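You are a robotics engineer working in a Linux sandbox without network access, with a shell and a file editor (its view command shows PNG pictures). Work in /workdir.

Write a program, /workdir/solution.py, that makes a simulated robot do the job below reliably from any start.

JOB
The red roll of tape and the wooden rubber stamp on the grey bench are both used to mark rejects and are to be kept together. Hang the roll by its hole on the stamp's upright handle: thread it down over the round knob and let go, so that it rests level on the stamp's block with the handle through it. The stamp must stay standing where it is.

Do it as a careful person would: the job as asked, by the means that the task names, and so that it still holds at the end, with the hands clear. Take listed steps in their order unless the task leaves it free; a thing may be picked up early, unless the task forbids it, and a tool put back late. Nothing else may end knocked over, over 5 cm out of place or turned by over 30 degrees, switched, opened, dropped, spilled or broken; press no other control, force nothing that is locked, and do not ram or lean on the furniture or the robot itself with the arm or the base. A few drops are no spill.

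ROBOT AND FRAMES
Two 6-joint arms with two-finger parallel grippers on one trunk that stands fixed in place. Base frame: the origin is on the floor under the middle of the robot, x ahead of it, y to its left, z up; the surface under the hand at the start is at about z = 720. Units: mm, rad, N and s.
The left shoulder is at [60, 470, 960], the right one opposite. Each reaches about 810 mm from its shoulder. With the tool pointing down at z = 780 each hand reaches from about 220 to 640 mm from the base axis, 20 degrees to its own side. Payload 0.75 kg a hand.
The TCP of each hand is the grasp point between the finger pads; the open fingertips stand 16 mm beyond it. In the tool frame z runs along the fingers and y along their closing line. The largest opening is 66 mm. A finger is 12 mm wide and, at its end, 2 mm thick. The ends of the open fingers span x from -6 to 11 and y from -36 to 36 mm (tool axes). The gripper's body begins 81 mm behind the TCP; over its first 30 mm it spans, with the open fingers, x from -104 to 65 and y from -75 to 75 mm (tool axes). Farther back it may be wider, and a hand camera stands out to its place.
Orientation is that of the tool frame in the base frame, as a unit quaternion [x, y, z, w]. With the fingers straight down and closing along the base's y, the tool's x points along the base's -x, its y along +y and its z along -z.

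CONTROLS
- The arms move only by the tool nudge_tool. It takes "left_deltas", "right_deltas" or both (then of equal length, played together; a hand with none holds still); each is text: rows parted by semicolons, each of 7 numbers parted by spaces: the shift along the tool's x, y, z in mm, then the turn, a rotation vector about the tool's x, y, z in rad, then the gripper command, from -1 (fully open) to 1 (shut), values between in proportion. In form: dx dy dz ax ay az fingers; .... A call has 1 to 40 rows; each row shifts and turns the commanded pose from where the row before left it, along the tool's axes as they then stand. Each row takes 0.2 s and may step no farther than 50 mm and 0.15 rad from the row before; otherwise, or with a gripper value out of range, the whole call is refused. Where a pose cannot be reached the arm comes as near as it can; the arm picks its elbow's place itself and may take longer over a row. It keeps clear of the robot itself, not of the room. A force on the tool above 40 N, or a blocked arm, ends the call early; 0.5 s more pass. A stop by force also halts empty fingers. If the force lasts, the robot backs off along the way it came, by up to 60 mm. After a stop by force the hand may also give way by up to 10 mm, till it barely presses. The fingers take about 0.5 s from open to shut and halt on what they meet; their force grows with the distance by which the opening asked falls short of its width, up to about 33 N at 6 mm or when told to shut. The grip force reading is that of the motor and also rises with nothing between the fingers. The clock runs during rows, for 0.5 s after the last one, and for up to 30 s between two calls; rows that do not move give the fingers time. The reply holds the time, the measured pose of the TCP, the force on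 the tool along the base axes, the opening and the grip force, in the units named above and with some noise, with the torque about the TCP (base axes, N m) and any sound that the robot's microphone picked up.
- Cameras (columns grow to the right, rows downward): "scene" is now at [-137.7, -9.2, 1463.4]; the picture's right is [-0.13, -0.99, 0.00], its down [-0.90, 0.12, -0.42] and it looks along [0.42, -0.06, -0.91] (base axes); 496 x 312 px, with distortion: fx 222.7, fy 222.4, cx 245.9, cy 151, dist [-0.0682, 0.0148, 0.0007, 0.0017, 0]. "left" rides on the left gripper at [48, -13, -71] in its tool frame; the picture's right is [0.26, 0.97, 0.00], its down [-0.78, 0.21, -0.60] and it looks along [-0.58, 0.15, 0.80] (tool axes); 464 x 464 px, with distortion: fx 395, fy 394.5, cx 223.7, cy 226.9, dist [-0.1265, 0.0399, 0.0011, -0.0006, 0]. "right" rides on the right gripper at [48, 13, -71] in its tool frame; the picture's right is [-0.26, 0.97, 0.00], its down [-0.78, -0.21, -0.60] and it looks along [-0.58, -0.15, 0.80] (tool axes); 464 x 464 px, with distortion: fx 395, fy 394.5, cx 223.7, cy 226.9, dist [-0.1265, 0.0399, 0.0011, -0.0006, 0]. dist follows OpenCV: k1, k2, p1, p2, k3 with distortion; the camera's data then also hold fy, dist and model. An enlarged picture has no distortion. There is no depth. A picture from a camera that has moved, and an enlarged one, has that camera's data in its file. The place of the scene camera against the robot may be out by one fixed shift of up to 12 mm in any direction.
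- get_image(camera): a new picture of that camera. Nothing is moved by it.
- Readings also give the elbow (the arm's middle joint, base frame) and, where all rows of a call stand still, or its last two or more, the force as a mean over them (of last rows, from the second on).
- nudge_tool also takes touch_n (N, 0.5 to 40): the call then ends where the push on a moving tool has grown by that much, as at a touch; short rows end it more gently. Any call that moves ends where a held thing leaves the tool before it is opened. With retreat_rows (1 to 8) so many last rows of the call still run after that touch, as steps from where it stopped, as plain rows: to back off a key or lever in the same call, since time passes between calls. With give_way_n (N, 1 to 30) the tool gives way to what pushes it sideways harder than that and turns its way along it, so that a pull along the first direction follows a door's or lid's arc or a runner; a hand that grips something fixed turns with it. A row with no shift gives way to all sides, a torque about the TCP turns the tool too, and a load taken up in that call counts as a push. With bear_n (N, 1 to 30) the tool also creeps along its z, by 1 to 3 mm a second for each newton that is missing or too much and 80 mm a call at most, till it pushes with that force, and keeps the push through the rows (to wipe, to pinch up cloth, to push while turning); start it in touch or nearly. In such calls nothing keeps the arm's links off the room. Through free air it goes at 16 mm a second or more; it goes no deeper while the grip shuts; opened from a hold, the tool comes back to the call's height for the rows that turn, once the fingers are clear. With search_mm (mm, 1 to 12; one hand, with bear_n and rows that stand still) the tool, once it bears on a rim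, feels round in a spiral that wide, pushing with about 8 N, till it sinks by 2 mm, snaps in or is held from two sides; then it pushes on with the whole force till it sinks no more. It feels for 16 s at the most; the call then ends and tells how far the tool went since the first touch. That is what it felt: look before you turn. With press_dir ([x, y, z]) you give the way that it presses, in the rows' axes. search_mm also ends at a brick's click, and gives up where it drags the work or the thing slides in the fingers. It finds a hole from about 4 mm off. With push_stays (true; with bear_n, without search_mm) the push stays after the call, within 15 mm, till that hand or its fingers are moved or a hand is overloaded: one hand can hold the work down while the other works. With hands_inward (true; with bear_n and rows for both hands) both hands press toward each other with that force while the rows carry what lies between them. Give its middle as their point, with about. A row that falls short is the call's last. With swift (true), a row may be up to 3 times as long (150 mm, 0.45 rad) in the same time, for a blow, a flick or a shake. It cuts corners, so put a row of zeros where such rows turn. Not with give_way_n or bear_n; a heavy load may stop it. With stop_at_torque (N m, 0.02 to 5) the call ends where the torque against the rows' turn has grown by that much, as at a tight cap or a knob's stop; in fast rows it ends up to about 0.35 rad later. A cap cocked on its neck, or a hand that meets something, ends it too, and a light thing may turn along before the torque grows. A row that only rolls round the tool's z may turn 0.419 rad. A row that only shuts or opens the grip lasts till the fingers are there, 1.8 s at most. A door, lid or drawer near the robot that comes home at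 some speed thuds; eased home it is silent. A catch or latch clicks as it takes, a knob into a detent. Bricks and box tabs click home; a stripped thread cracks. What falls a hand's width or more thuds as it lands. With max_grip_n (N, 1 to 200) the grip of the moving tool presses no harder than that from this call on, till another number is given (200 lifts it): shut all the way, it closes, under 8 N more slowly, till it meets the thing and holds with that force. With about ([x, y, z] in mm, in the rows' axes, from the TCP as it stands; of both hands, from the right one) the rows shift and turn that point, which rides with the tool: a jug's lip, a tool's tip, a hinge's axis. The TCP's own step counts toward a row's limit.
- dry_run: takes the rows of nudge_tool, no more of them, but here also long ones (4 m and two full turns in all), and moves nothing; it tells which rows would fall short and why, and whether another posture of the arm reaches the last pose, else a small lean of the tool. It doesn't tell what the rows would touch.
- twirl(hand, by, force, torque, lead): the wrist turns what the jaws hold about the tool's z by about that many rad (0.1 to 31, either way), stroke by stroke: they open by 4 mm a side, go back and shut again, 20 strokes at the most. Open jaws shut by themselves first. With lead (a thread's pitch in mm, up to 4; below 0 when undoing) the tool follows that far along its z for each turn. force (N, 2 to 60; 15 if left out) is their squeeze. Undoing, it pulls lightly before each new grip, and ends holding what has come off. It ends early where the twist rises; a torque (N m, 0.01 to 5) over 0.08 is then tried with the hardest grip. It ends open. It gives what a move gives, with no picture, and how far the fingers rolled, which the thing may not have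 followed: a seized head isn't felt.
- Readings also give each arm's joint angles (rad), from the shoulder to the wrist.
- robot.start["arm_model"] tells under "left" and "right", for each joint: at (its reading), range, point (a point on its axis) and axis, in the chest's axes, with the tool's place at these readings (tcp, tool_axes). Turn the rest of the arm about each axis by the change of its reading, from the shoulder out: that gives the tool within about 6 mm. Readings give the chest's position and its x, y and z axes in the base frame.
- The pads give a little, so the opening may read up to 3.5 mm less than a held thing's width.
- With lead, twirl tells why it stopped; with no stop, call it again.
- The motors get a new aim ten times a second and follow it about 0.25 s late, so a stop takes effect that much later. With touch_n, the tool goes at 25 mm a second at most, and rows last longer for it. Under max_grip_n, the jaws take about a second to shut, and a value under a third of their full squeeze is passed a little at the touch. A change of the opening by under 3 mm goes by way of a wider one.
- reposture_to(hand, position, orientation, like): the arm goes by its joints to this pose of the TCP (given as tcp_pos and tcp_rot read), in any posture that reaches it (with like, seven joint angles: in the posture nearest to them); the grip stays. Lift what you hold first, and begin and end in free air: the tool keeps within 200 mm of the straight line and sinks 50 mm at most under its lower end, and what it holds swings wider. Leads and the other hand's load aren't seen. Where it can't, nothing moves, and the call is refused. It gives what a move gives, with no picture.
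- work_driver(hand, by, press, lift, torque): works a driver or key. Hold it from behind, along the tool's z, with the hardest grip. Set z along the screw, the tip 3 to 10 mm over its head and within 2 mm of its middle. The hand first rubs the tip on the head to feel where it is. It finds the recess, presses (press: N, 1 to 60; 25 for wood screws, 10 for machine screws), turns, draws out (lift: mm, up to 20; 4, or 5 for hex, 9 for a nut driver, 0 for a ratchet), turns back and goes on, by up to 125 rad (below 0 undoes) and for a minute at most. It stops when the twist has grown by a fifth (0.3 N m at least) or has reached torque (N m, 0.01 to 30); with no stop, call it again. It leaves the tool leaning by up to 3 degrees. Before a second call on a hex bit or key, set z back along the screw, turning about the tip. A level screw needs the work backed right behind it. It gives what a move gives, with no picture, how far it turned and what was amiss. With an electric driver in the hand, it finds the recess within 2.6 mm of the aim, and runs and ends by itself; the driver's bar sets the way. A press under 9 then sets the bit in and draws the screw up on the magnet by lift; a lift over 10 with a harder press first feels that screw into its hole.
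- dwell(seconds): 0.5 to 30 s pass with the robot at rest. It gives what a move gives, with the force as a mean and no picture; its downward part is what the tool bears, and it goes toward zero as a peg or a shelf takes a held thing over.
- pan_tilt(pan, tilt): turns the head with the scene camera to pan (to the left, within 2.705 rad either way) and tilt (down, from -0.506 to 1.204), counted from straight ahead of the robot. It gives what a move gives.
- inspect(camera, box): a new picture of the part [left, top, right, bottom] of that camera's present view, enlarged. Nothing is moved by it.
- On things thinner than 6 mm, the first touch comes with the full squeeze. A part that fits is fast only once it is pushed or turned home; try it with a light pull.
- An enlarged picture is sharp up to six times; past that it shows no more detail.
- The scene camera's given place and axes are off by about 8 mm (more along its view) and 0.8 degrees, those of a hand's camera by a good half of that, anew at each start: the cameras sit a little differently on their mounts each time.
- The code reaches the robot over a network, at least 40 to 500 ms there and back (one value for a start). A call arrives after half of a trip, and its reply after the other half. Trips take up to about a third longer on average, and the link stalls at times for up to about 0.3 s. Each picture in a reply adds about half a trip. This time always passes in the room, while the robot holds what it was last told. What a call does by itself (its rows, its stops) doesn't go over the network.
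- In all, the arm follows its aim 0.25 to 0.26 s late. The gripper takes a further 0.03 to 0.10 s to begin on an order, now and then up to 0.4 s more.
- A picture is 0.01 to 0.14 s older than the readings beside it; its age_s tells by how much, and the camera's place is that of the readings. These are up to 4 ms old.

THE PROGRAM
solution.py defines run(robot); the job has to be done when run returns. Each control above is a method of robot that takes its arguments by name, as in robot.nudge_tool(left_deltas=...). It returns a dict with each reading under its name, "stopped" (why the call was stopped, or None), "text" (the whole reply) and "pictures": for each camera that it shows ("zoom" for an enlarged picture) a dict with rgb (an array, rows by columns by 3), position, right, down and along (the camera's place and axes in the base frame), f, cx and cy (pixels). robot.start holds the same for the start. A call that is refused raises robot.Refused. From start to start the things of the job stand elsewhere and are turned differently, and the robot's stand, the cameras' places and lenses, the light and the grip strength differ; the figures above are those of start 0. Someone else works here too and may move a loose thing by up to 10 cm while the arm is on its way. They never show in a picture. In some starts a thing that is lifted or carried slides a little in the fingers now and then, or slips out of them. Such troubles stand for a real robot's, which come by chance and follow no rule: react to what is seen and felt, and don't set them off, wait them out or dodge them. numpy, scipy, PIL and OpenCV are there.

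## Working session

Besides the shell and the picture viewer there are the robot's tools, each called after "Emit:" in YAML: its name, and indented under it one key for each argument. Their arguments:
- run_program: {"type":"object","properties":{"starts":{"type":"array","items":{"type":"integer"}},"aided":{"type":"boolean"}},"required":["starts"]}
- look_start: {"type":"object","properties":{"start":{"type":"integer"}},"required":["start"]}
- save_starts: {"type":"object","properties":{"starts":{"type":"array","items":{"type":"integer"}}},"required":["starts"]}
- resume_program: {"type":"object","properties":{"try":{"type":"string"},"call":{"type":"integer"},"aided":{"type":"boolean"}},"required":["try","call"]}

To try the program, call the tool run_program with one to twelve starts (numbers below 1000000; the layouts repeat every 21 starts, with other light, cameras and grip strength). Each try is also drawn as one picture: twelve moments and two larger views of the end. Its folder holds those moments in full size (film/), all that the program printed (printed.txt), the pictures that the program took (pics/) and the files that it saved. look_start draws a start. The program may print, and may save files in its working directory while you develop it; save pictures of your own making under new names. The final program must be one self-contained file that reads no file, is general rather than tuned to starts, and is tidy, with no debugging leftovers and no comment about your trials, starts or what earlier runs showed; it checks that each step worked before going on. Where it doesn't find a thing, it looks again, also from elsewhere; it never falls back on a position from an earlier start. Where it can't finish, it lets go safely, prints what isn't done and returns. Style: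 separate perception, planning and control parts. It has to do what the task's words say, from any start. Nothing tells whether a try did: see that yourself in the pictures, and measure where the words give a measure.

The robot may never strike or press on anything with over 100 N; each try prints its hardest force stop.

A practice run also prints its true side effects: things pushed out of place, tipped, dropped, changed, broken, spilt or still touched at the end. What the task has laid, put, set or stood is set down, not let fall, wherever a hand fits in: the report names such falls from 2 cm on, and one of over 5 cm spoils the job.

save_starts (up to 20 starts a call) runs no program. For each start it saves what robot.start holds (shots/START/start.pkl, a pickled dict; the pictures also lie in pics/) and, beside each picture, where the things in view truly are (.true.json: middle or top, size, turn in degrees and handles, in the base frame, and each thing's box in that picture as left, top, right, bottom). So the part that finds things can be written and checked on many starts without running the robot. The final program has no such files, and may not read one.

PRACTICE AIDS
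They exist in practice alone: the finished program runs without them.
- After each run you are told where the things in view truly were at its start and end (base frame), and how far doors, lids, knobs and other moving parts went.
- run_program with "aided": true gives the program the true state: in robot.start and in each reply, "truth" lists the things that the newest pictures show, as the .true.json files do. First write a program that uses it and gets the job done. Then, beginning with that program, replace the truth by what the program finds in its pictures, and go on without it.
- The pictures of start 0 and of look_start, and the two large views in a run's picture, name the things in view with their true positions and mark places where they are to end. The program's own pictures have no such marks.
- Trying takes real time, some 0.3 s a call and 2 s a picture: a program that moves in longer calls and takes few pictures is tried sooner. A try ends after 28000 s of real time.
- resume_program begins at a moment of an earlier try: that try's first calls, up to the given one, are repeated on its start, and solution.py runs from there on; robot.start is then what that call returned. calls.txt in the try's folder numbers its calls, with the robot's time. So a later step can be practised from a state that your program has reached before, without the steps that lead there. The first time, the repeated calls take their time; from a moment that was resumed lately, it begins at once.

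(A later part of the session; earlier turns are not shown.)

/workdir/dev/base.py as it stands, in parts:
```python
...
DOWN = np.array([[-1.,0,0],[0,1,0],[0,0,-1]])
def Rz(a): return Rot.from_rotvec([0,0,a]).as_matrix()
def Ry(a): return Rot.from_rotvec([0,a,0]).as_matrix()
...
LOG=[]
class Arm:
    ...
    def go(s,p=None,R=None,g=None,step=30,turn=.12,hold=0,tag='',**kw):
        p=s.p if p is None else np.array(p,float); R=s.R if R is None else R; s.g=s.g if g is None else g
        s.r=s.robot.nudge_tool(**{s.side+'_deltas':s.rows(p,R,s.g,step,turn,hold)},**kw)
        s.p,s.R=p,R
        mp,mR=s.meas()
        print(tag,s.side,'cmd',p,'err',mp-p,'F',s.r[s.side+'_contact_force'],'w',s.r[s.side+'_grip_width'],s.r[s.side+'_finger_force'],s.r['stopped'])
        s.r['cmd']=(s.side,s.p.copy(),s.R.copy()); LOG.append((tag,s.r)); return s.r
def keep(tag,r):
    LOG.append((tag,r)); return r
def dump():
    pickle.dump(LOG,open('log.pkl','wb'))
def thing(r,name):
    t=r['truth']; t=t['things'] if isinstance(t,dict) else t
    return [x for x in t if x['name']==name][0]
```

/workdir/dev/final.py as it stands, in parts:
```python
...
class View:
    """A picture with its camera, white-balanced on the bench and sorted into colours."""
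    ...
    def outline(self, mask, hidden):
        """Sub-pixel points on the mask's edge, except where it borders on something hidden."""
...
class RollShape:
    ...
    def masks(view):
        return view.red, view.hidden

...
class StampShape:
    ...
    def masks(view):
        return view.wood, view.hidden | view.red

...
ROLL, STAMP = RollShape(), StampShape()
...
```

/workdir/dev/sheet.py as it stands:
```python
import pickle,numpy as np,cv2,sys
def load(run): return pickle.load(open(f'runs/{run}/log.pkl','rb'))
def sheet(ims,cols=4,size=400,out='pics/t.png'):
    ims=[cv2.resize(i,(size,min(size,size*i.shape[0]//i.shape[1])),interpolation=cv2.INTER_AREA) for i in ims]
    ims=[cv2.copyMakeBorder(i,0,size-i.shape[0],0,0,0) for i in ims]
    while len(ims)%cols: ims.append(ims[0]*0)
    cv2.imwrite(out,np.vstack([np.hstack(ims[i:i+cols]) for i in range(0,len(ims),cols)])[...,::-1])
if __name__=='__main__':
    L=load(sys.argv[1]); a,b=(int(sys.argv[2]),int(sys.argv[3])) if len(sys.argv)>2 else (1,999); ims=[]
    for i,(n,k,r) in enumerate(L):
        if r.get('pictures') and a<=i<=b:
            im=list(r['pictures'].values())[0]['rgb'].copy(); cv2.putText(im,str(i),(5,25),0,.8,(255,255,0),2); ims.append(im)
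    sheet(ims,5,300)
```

View /workdir/pics/t.png

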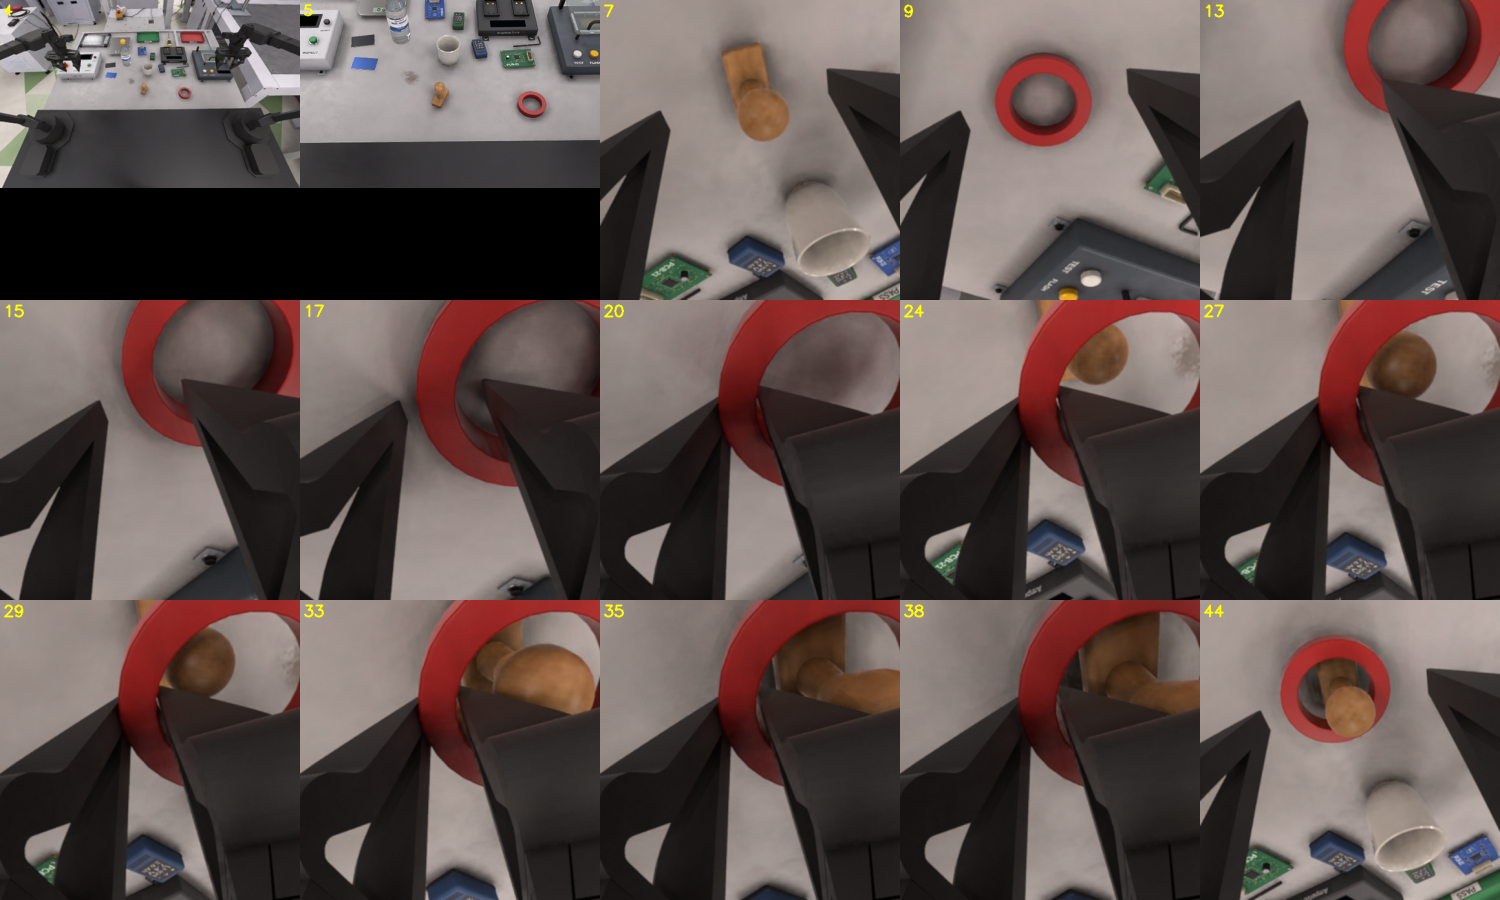

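```bash
cd /workdir; cat > dev/tr.py <<'E'
import sys; sys.path.insert(0,'dev')
from sheet import *
L=load(sys.argv[1]); side=sys.argv[4] if len(sys.argv)>4 else 'right'
for i in range(int(sys.argv[2]),min(len(L),int(sys.argv[3])+1)):
    n,k,r=L[i]; T={x['name'][:2]:x for x in r.get('truth') or [] if x['name'].startswith(('roll','rubber'))}
    print(i,n[:5],r.get(side+'_tcp_pos'),r.get(side+'_grip_width'),r.get(side+'_contact_force'),[(x['centre'],x['tilt']) for x in T.values()],r.get('stopped') or '',[l for l in r['text'].split('\n') if 'sound' in l or 'heard' in l] or '')
E
python3 dev/tr.py 006_start0 36 44
cat > dev/masks.py <<'E'
import sys; sys.path.insert(0,'dev')
from sheet import *; from final import *
ims=[]
for a in sys.argv[1:]:
    run,idx=a.split(':'); L=load(run)
    for i in map(int,idx.split(',')):
        p=list(L[i][2]['pictures'].values())[0]; v=View(p)
        im=(np.clip(v.rgb*.7,0,1)**.7*255).astype(np.uint8)
        for sh,c in ((ROLL,(0,255,255)),(STAMP,(0,255,0))):
            for q in v.outline(*sh.masks(v)): im[int(round(q[1])),int(round(q[0]))]=c
        im[v.dark&(np.indices(v.dark.shape).sum(0)%8==0)]=(0,0,255)
        cv2.putText(im,str(i),(5,25),0,.8,(255,255,0),2); ims.append(im)
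sheet(ims,3,464)
E
python3 dev/masks.py 006_start0:17,24,27,33,38,44
```

```text
36 nudge [353.4, -1.2, 753.3] 11.7 [-9.7, -18.2, 4.0] [([367.0, 24.0, 750.0], 10), ([367.0, 25.0, 759.0], 0)]  
37 nudge [351.8, -2.2, 752.5] 11.7 [-10.5, -17.0, 4.0] [([365.0, 23.0, 749.0], 9), ([367.0, 25.0, 759.0], 0)]  
38 get_i None None None [([365.0, 23.0, 749.0], 9), ([367.0, 25.0, 759.0], 0)]  
39 nudge [352.1, -1.0, 752.8] 18.6 [-9.0, -15.0, 4.5] [([365.0, 26.0, 746.0], 0), ([368.0, 29.0, 759.0], 0)]  
40 nudge [350.9, -8.8, 794.6] 18.6 [9.5, 16.5, -7.6] [([365.0, 24.0, 746.0], 0), ([368.0, 29.0, 759.0], 0)]  
41 nudge [350.8, -9.9, 860.7] 18.6 [-0.3, -2.0, -7.3] [([365.0, 24.0, 746.0], 0), ([368.0, 29.0, 759.0], 0)]  
42 nudge [352.1, -8.9, 864.3] 65.8 [5.8, 8.9, -3.6] [([365.0, 24.0, 746.0], 0), ([368.0, 29.0, 759.0], 0)]  
43 nudge [331.7, 39.0, 851.8] 65.8 [-11.2, -21.0, -0.7] [([365.0, 24.0, 746.0], 0), ([368.0, 29.0, 759.0], 0)]  
44 get_i None None None [([365.0, 24.0, 746.0], 0), ([368.0, 29.0, 759.0], 0)]  
```

View /workdir/pics/t.png

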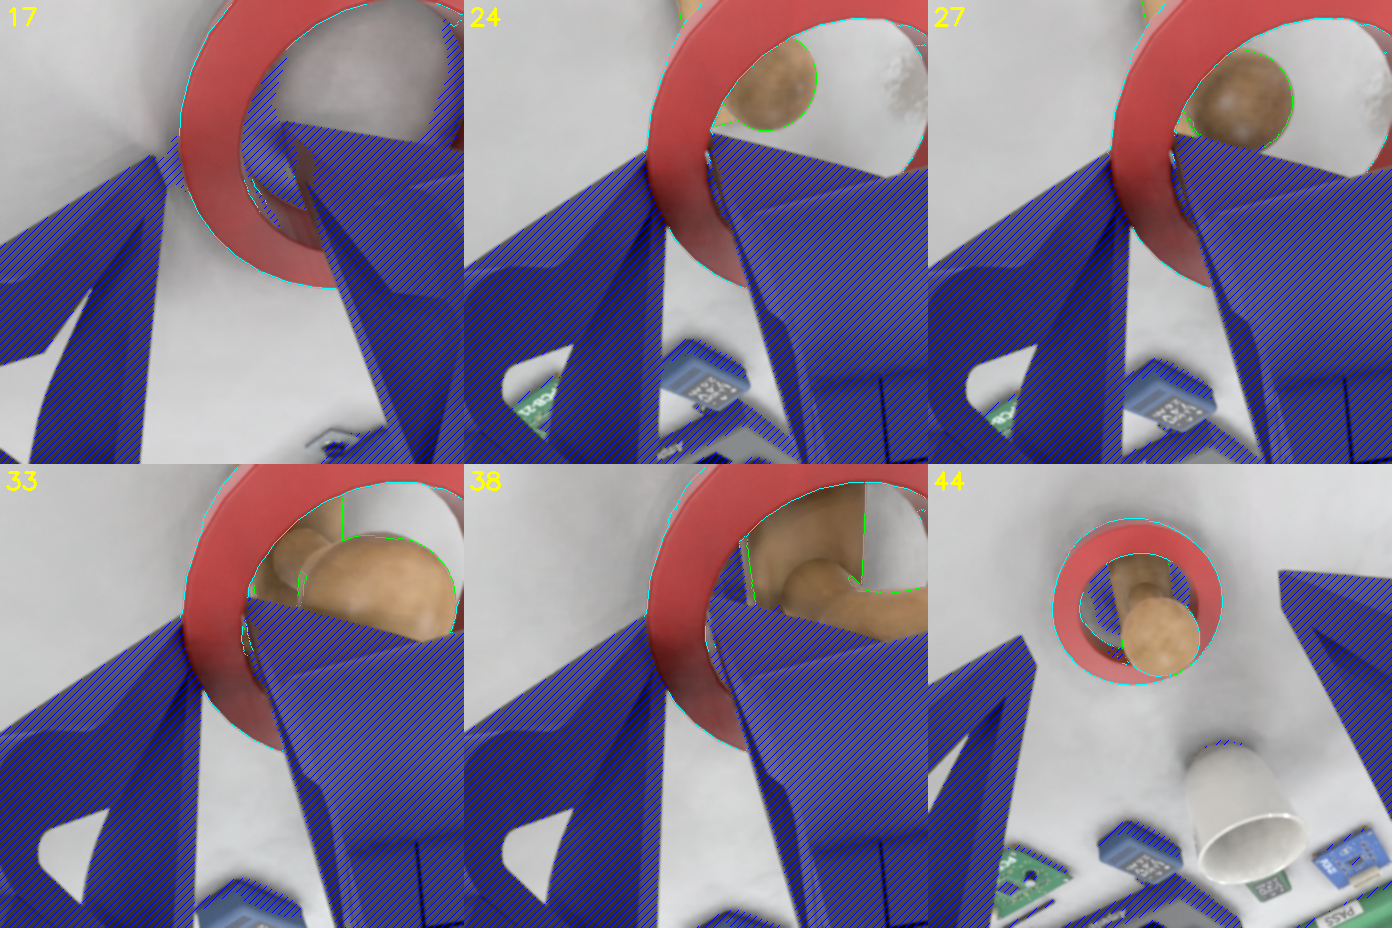

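```bash
cd /workdir; cat dev/base.py > solution.py; cat >> solution.py <<'E'
def run(robot):
  try:
    L=Arm(robot,'left'); L.p=np.array([330,376,990.]); L.R=DOWN
    R=Rz(np.radians(-35))@Ry(-.5)@DOWN
    along=R@np.array([-.58,.15,.8]); st=np.array([367,15,770.])
    p=st-along*130; 
    L.go(p+[0,0,60],R); L.go(p,R)
    def pic():
        r=keep('z',robot.inspect(camera='left',box=[110,110,340,340])); print([(thing(r,n)['centre'],thing(r,n)['tilt']) for n in ('roll of marking tape','rubber stamp')])
    pic()
    for w in (13,16.5,20,24):
        g=1-2*w/66
        r=robot.nudge_tool(right_deltas=';'.join([f'0 0 0 0 0 0 {g}']*3)); print(w,r['right_grip_width'],r['right_finger_force']); pic()
  finally:
    LOG[:]=[(t,{},r) for t,r in LOG]; dump()
E
```

```text
(no output)
```

Emit:
resume_program:
  try: "006_start0"
  call: 37
  aided: true

```text
start 0: the program ran to its end; ended at 58 s after 11 calls; force stops 0; side effects: none; picture: runs/007_start0/film.png
truly, at the start (base frame, mm): roll of marking tape middle [341.0, -238.0, 729.0], turned 152.0 degrees; rubber stamp middle [367.0, 25.0, 759.0], turned 157.0 degrees; test button middle [492.0, -390.0, 772.0], slid to -0.0 (shut 0.0, open 4.0); circuit board middle [517.0, -220.0, 729.0], turned -86.0 degrees; lid middle [617.0, 160.0, 930.0], turned -70.0 degrees; flash button middle [492.0, -440.0, 772.0], slid to -0.0 (shut 0.0, open 4.0); small white cup middle [517.0, 0.0, 759.0], turned -90.0 degrees; hex key middle [592.0, -260.0, 722.0], turned -85.0 degrees; battery pack middle [557.0, -100.0, 731.0], turned -80.0 degrees; water bottle middle [617.0, 160.0, 826.0], turned -70.0 degrees; tester lid middle [628.0, -470.0, 800.0], turned to -0.0 degrees (shut 0.0, open 100.0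)
truly, at the end (base frame, mm): roll of marking tape middle [365.0, 26.0, 746.0], turned 178.0 degrees; rubber stamp middle [369.0, 29.0, 759.0], turned 157.0 degrees; small white cup middle [517.0, 0.0, 759.0], turned -90.0 degrees; battery pack middle [557.0, -100.0, 731.0], turned -80.0 degrees; circuit board middle [517.0, -220.0, 729.0], turned -86.0 degrees; water bottle middle [617.0, 160.0, 826.0], turned -70.0 degrees; aluminium plate middle [507.0, 270.0, 721.0], turned -96.0 degrees; battery pack middle [687.0, -35.0, 731.0], turned -95.0 degrees; lid middle [617.0, 160.0, 930.0], turned -70.0 degrees; aluminium plate middle [607.0, 290.0, 721.0], turned -82.0 degrees; circuit board middle [757.0, 50.0, 729.0], turned 3.0 degrees
truly, parts that move: test button slides from 0 (shut) to 4 (open) mm: -0 at the start, -0 to -0 on the way, -0 at the end; flash button slides from 0 (shut) to 4 (open) mm: -0 at the start, -0 to -0 on the way, -0 at the end; tester lid turns from 0 (shut) to 100 (open) degrees: -0 at the start, -0 to -0 on the way, -0 at the end; inspect button slides from 0 (shut) to 4 (open) mm: -0 at the start, -0 to -0 on the way, -0 at the end; engrave button slides from 0 (shut) to 4 (open) mm: -0 at the start, -0 to -0 on the way, -0 at the end; main switch turns from 0 (shut) to 90 (open) degrees: 0 at the start, 0 to 0 on the way, 0 at the end; tester lid clamp turns from 0 (shut) to 90 (open) degrees: 90 at the start, 90 to 90 on the way, 90 at the end; sprung pin bed slides from 0 (shut) to 1 (open) mm: -0 at the start, -0 to -0 on the way, -0 at the end
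 left cmd [260.77  65.58 885.12] err [1.83 5.72 8.18] F [-4.2, 12.2, 2.2] w 66.1 0.1 None
 left cmd [260.77  65.58 825.12] err [ 3.93 -2.18 12.78] F [0.1, -3.4, 5.9] w 66.1 0.0 None
[([366.0, 24.0, 749.0], 9), ([367.0, 25.0, 759.0], 0)]
13 12.1 5.8
[([365.0, 25.0, 750.0], 9), ([369.0, 29.0, 759.0], 0)]
16.5 16.4 0.1
[([365.0, 26.0, 746.0], 0), ([369.0, 29.0, 759.0], 0)]
20 19.5 0.0
[([365.0, 26.0, 746.0], 0), ([369.0, 29.0, 759.0], 0)]
24 23.4 0.0
[([365.0, 26.0, 746.0], 0), ([369.0, 29.0, 759.0], 0)]
```

```bash
cd /workdir; python3 - <<'E'
import sys; sys.path.insert(0,'dev')
from sheet import *
sheet([r['pictures']['zoom']['rgb'] for n,k,r in load('007_start0') if r.get('pictures')][:4],4,464)
E
```

```text
(no output)
```

View /workdir/pics/t.png

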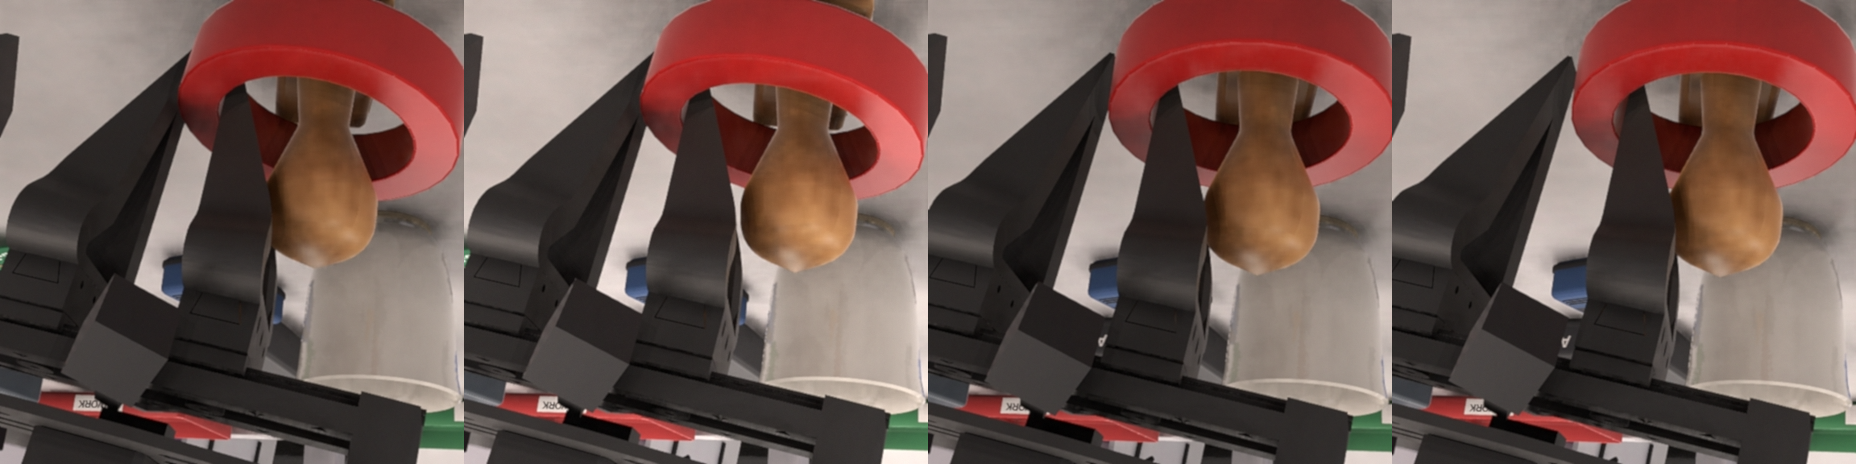

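```bash
cd /workdir; cat dev/base.py > solution.py; cat >> solution.py <<'E'
def run(robot):
    for w in (15.2,18.5,22,25.5,29,32.5):
        g=1-2*w/66
        r=robot.nudge_tool(right_deltas=';'.join([f'0 0 0 0 0 0 {g}']*3)); print(w,r['right_grip_width'],r['right_finger_force'],r['right_tcp_pos'],[(thing(r,n)['centre'],thing(r,n)['tilt']) for n in ('roll of marking tape','rubber stamp')])
E
```

```text
(no output)
```

Emit:
resume_program:
  try: "006_start0"
  call: 37
  aided: true

```text
start 0: the program ran to its end; ended at 54 s after 6 calls; force stops 0; side effects: none; picture: runs/008_start0/film.png
truly, at the start (base frame, mm): roll of marking tape middle [341.0, -238.0, 729.0], turned 152.0 degrees; rubber stamp middle [367.0, 25.0, 759.0], turned 157.0 degrees; test button middle [492.0, -390.0, 772.0], slid to -0.0 (shut 0.0, open 4.0); circuit board middle [517.0, -220.0, 729.0], turned -86.0 degrees; lid middle [617.0, 160.0, 930.0], turned -70.0 degrees; flash button middle [492.0, -440.0, 772.0], slid to -0.0 (shut 0.0, open 4.0); small white cup middle [517.0, 0.0, 759.0], turned -90.0 degrees; hex key middle [592.0, -260.0, 722.0], turned -85.0 degrees; battery pack middle [557.0, -100.0, 731.0], turned -80.0 degrees; water bottle middle [617.0, 160.0, 826.0], turned -70.0 degrees; tester lid middle [628.0, -470.0, 800.0], turned to -0.0 degrees (shut 0.0, open 100.0)
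truly, at the end (base frame, mm): roll of marking tape middle [367.0, 30.0, 746.0], turned 174.0 degrees; rubber stamp middle [369.0, 33.0, 759.0], turned 155.0 degrees; small white cup middle [517.0, 0.0, 759.0], turned -90.0 degrees; battery pack middle [557.0, -100.0, 731.0], turned -80.0 degrees; circuit board middle [517.0, -220.0, 729.0], turned -86.0 degrees; inspect button middle [550.0, 420.0, 787.0], slid to -0.0 (shut 0.0, open 4.0); water bottle middle [617.0, 160.0, 826.0], turned -70.0 degrees; aluminium plate middle [507.0, 270.0, 721.0], turned -96.0 degrees; engrave button middle [550.0, 500.0, 787.0], slid to -0.0 (shut 0.0, open 4.0); battery pack middle [687.0, -35.0, 731.0], turned -95.0 degrees; lid middle [617.0, 160.0, 930.0], turned -70.0 degrees; reset button middle [630.0, 395.0, 787.0], slid to -0.0 (shut 0.0, open 4.0); main switch middle [550.0, 600.0, 791.0], turned to 0.0 degrees (shut 0.0, open 90.0); aluminium plate middle [607.0, 290.0, 721.0], turned -82.0 degrees; circuit board middle [757.0, 50.0, 729.0], turned 3.0 degrees
truly, parts that move: test button slides from 0 (shut) to 4 (open) mm: -0 at the start, -0 to -0 on the way, -0 at the end; flash button slides from 0 (shut) to 4 (open) mm: -0 at the start, -0 to -0 on the way, -0 at the end; tester lid turns from 0 (shut) to 100 (open) degrees: -0 at the start, -0 to -0 on the way, -0 at the end; inspect button slides from 0 (shut) to 4 (open) mm: -0 at the start, -0 to -0 on the way, -0 at the end; engrave button slides from 0 (shut) to 4 (open) mm: -0 at the start, -0 to -0 on the way, -0 at the end; reset button slides from 0 (shut) to 4 (open) mm: -0 at the start, -0 to -0 on the way, -0 at the end; main switch turns from 0 (shut) to 90 (open) degrees: 0 at the start, 0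 to 0 on the way, 0 at the end
15.2 14.5 0.2 [352.4, -2.0, 752.7] [([366.0, 24.0, 746.0], 0), ([368.0, 27.0, 759.0], 0)]
18.5 18.6 0.1 [352.0, -1.0, 752.8] [([366.0, 24.0, 746.0], 0), ([368.0, 27.0, 759.0], 0)]
22 21.6 0.1 [352.0, -0.8, 752.8] [([366.0, 25.0, 746.0], 0), ([368.0, 28.0, 759.0], 0)]
25.5 25.8 0.0 [352.0, -0.7, 752.8] [([366.0, 27.0, 746.0], 0), ([368.0, 30.0, 759.0], 0)]
29 28.5 0.0 [352.0, -0.5, 752.7] [([366.0, 28.0, 746.0], 0), ([368.0, 31.0, 759.0], 0)]
32.5 32.8 0.0 [351.9, -0.5, 752.5] [([367.0, 30.0, 746.0], 0), ([369.0, 33.0, 759.0], 0)]
```

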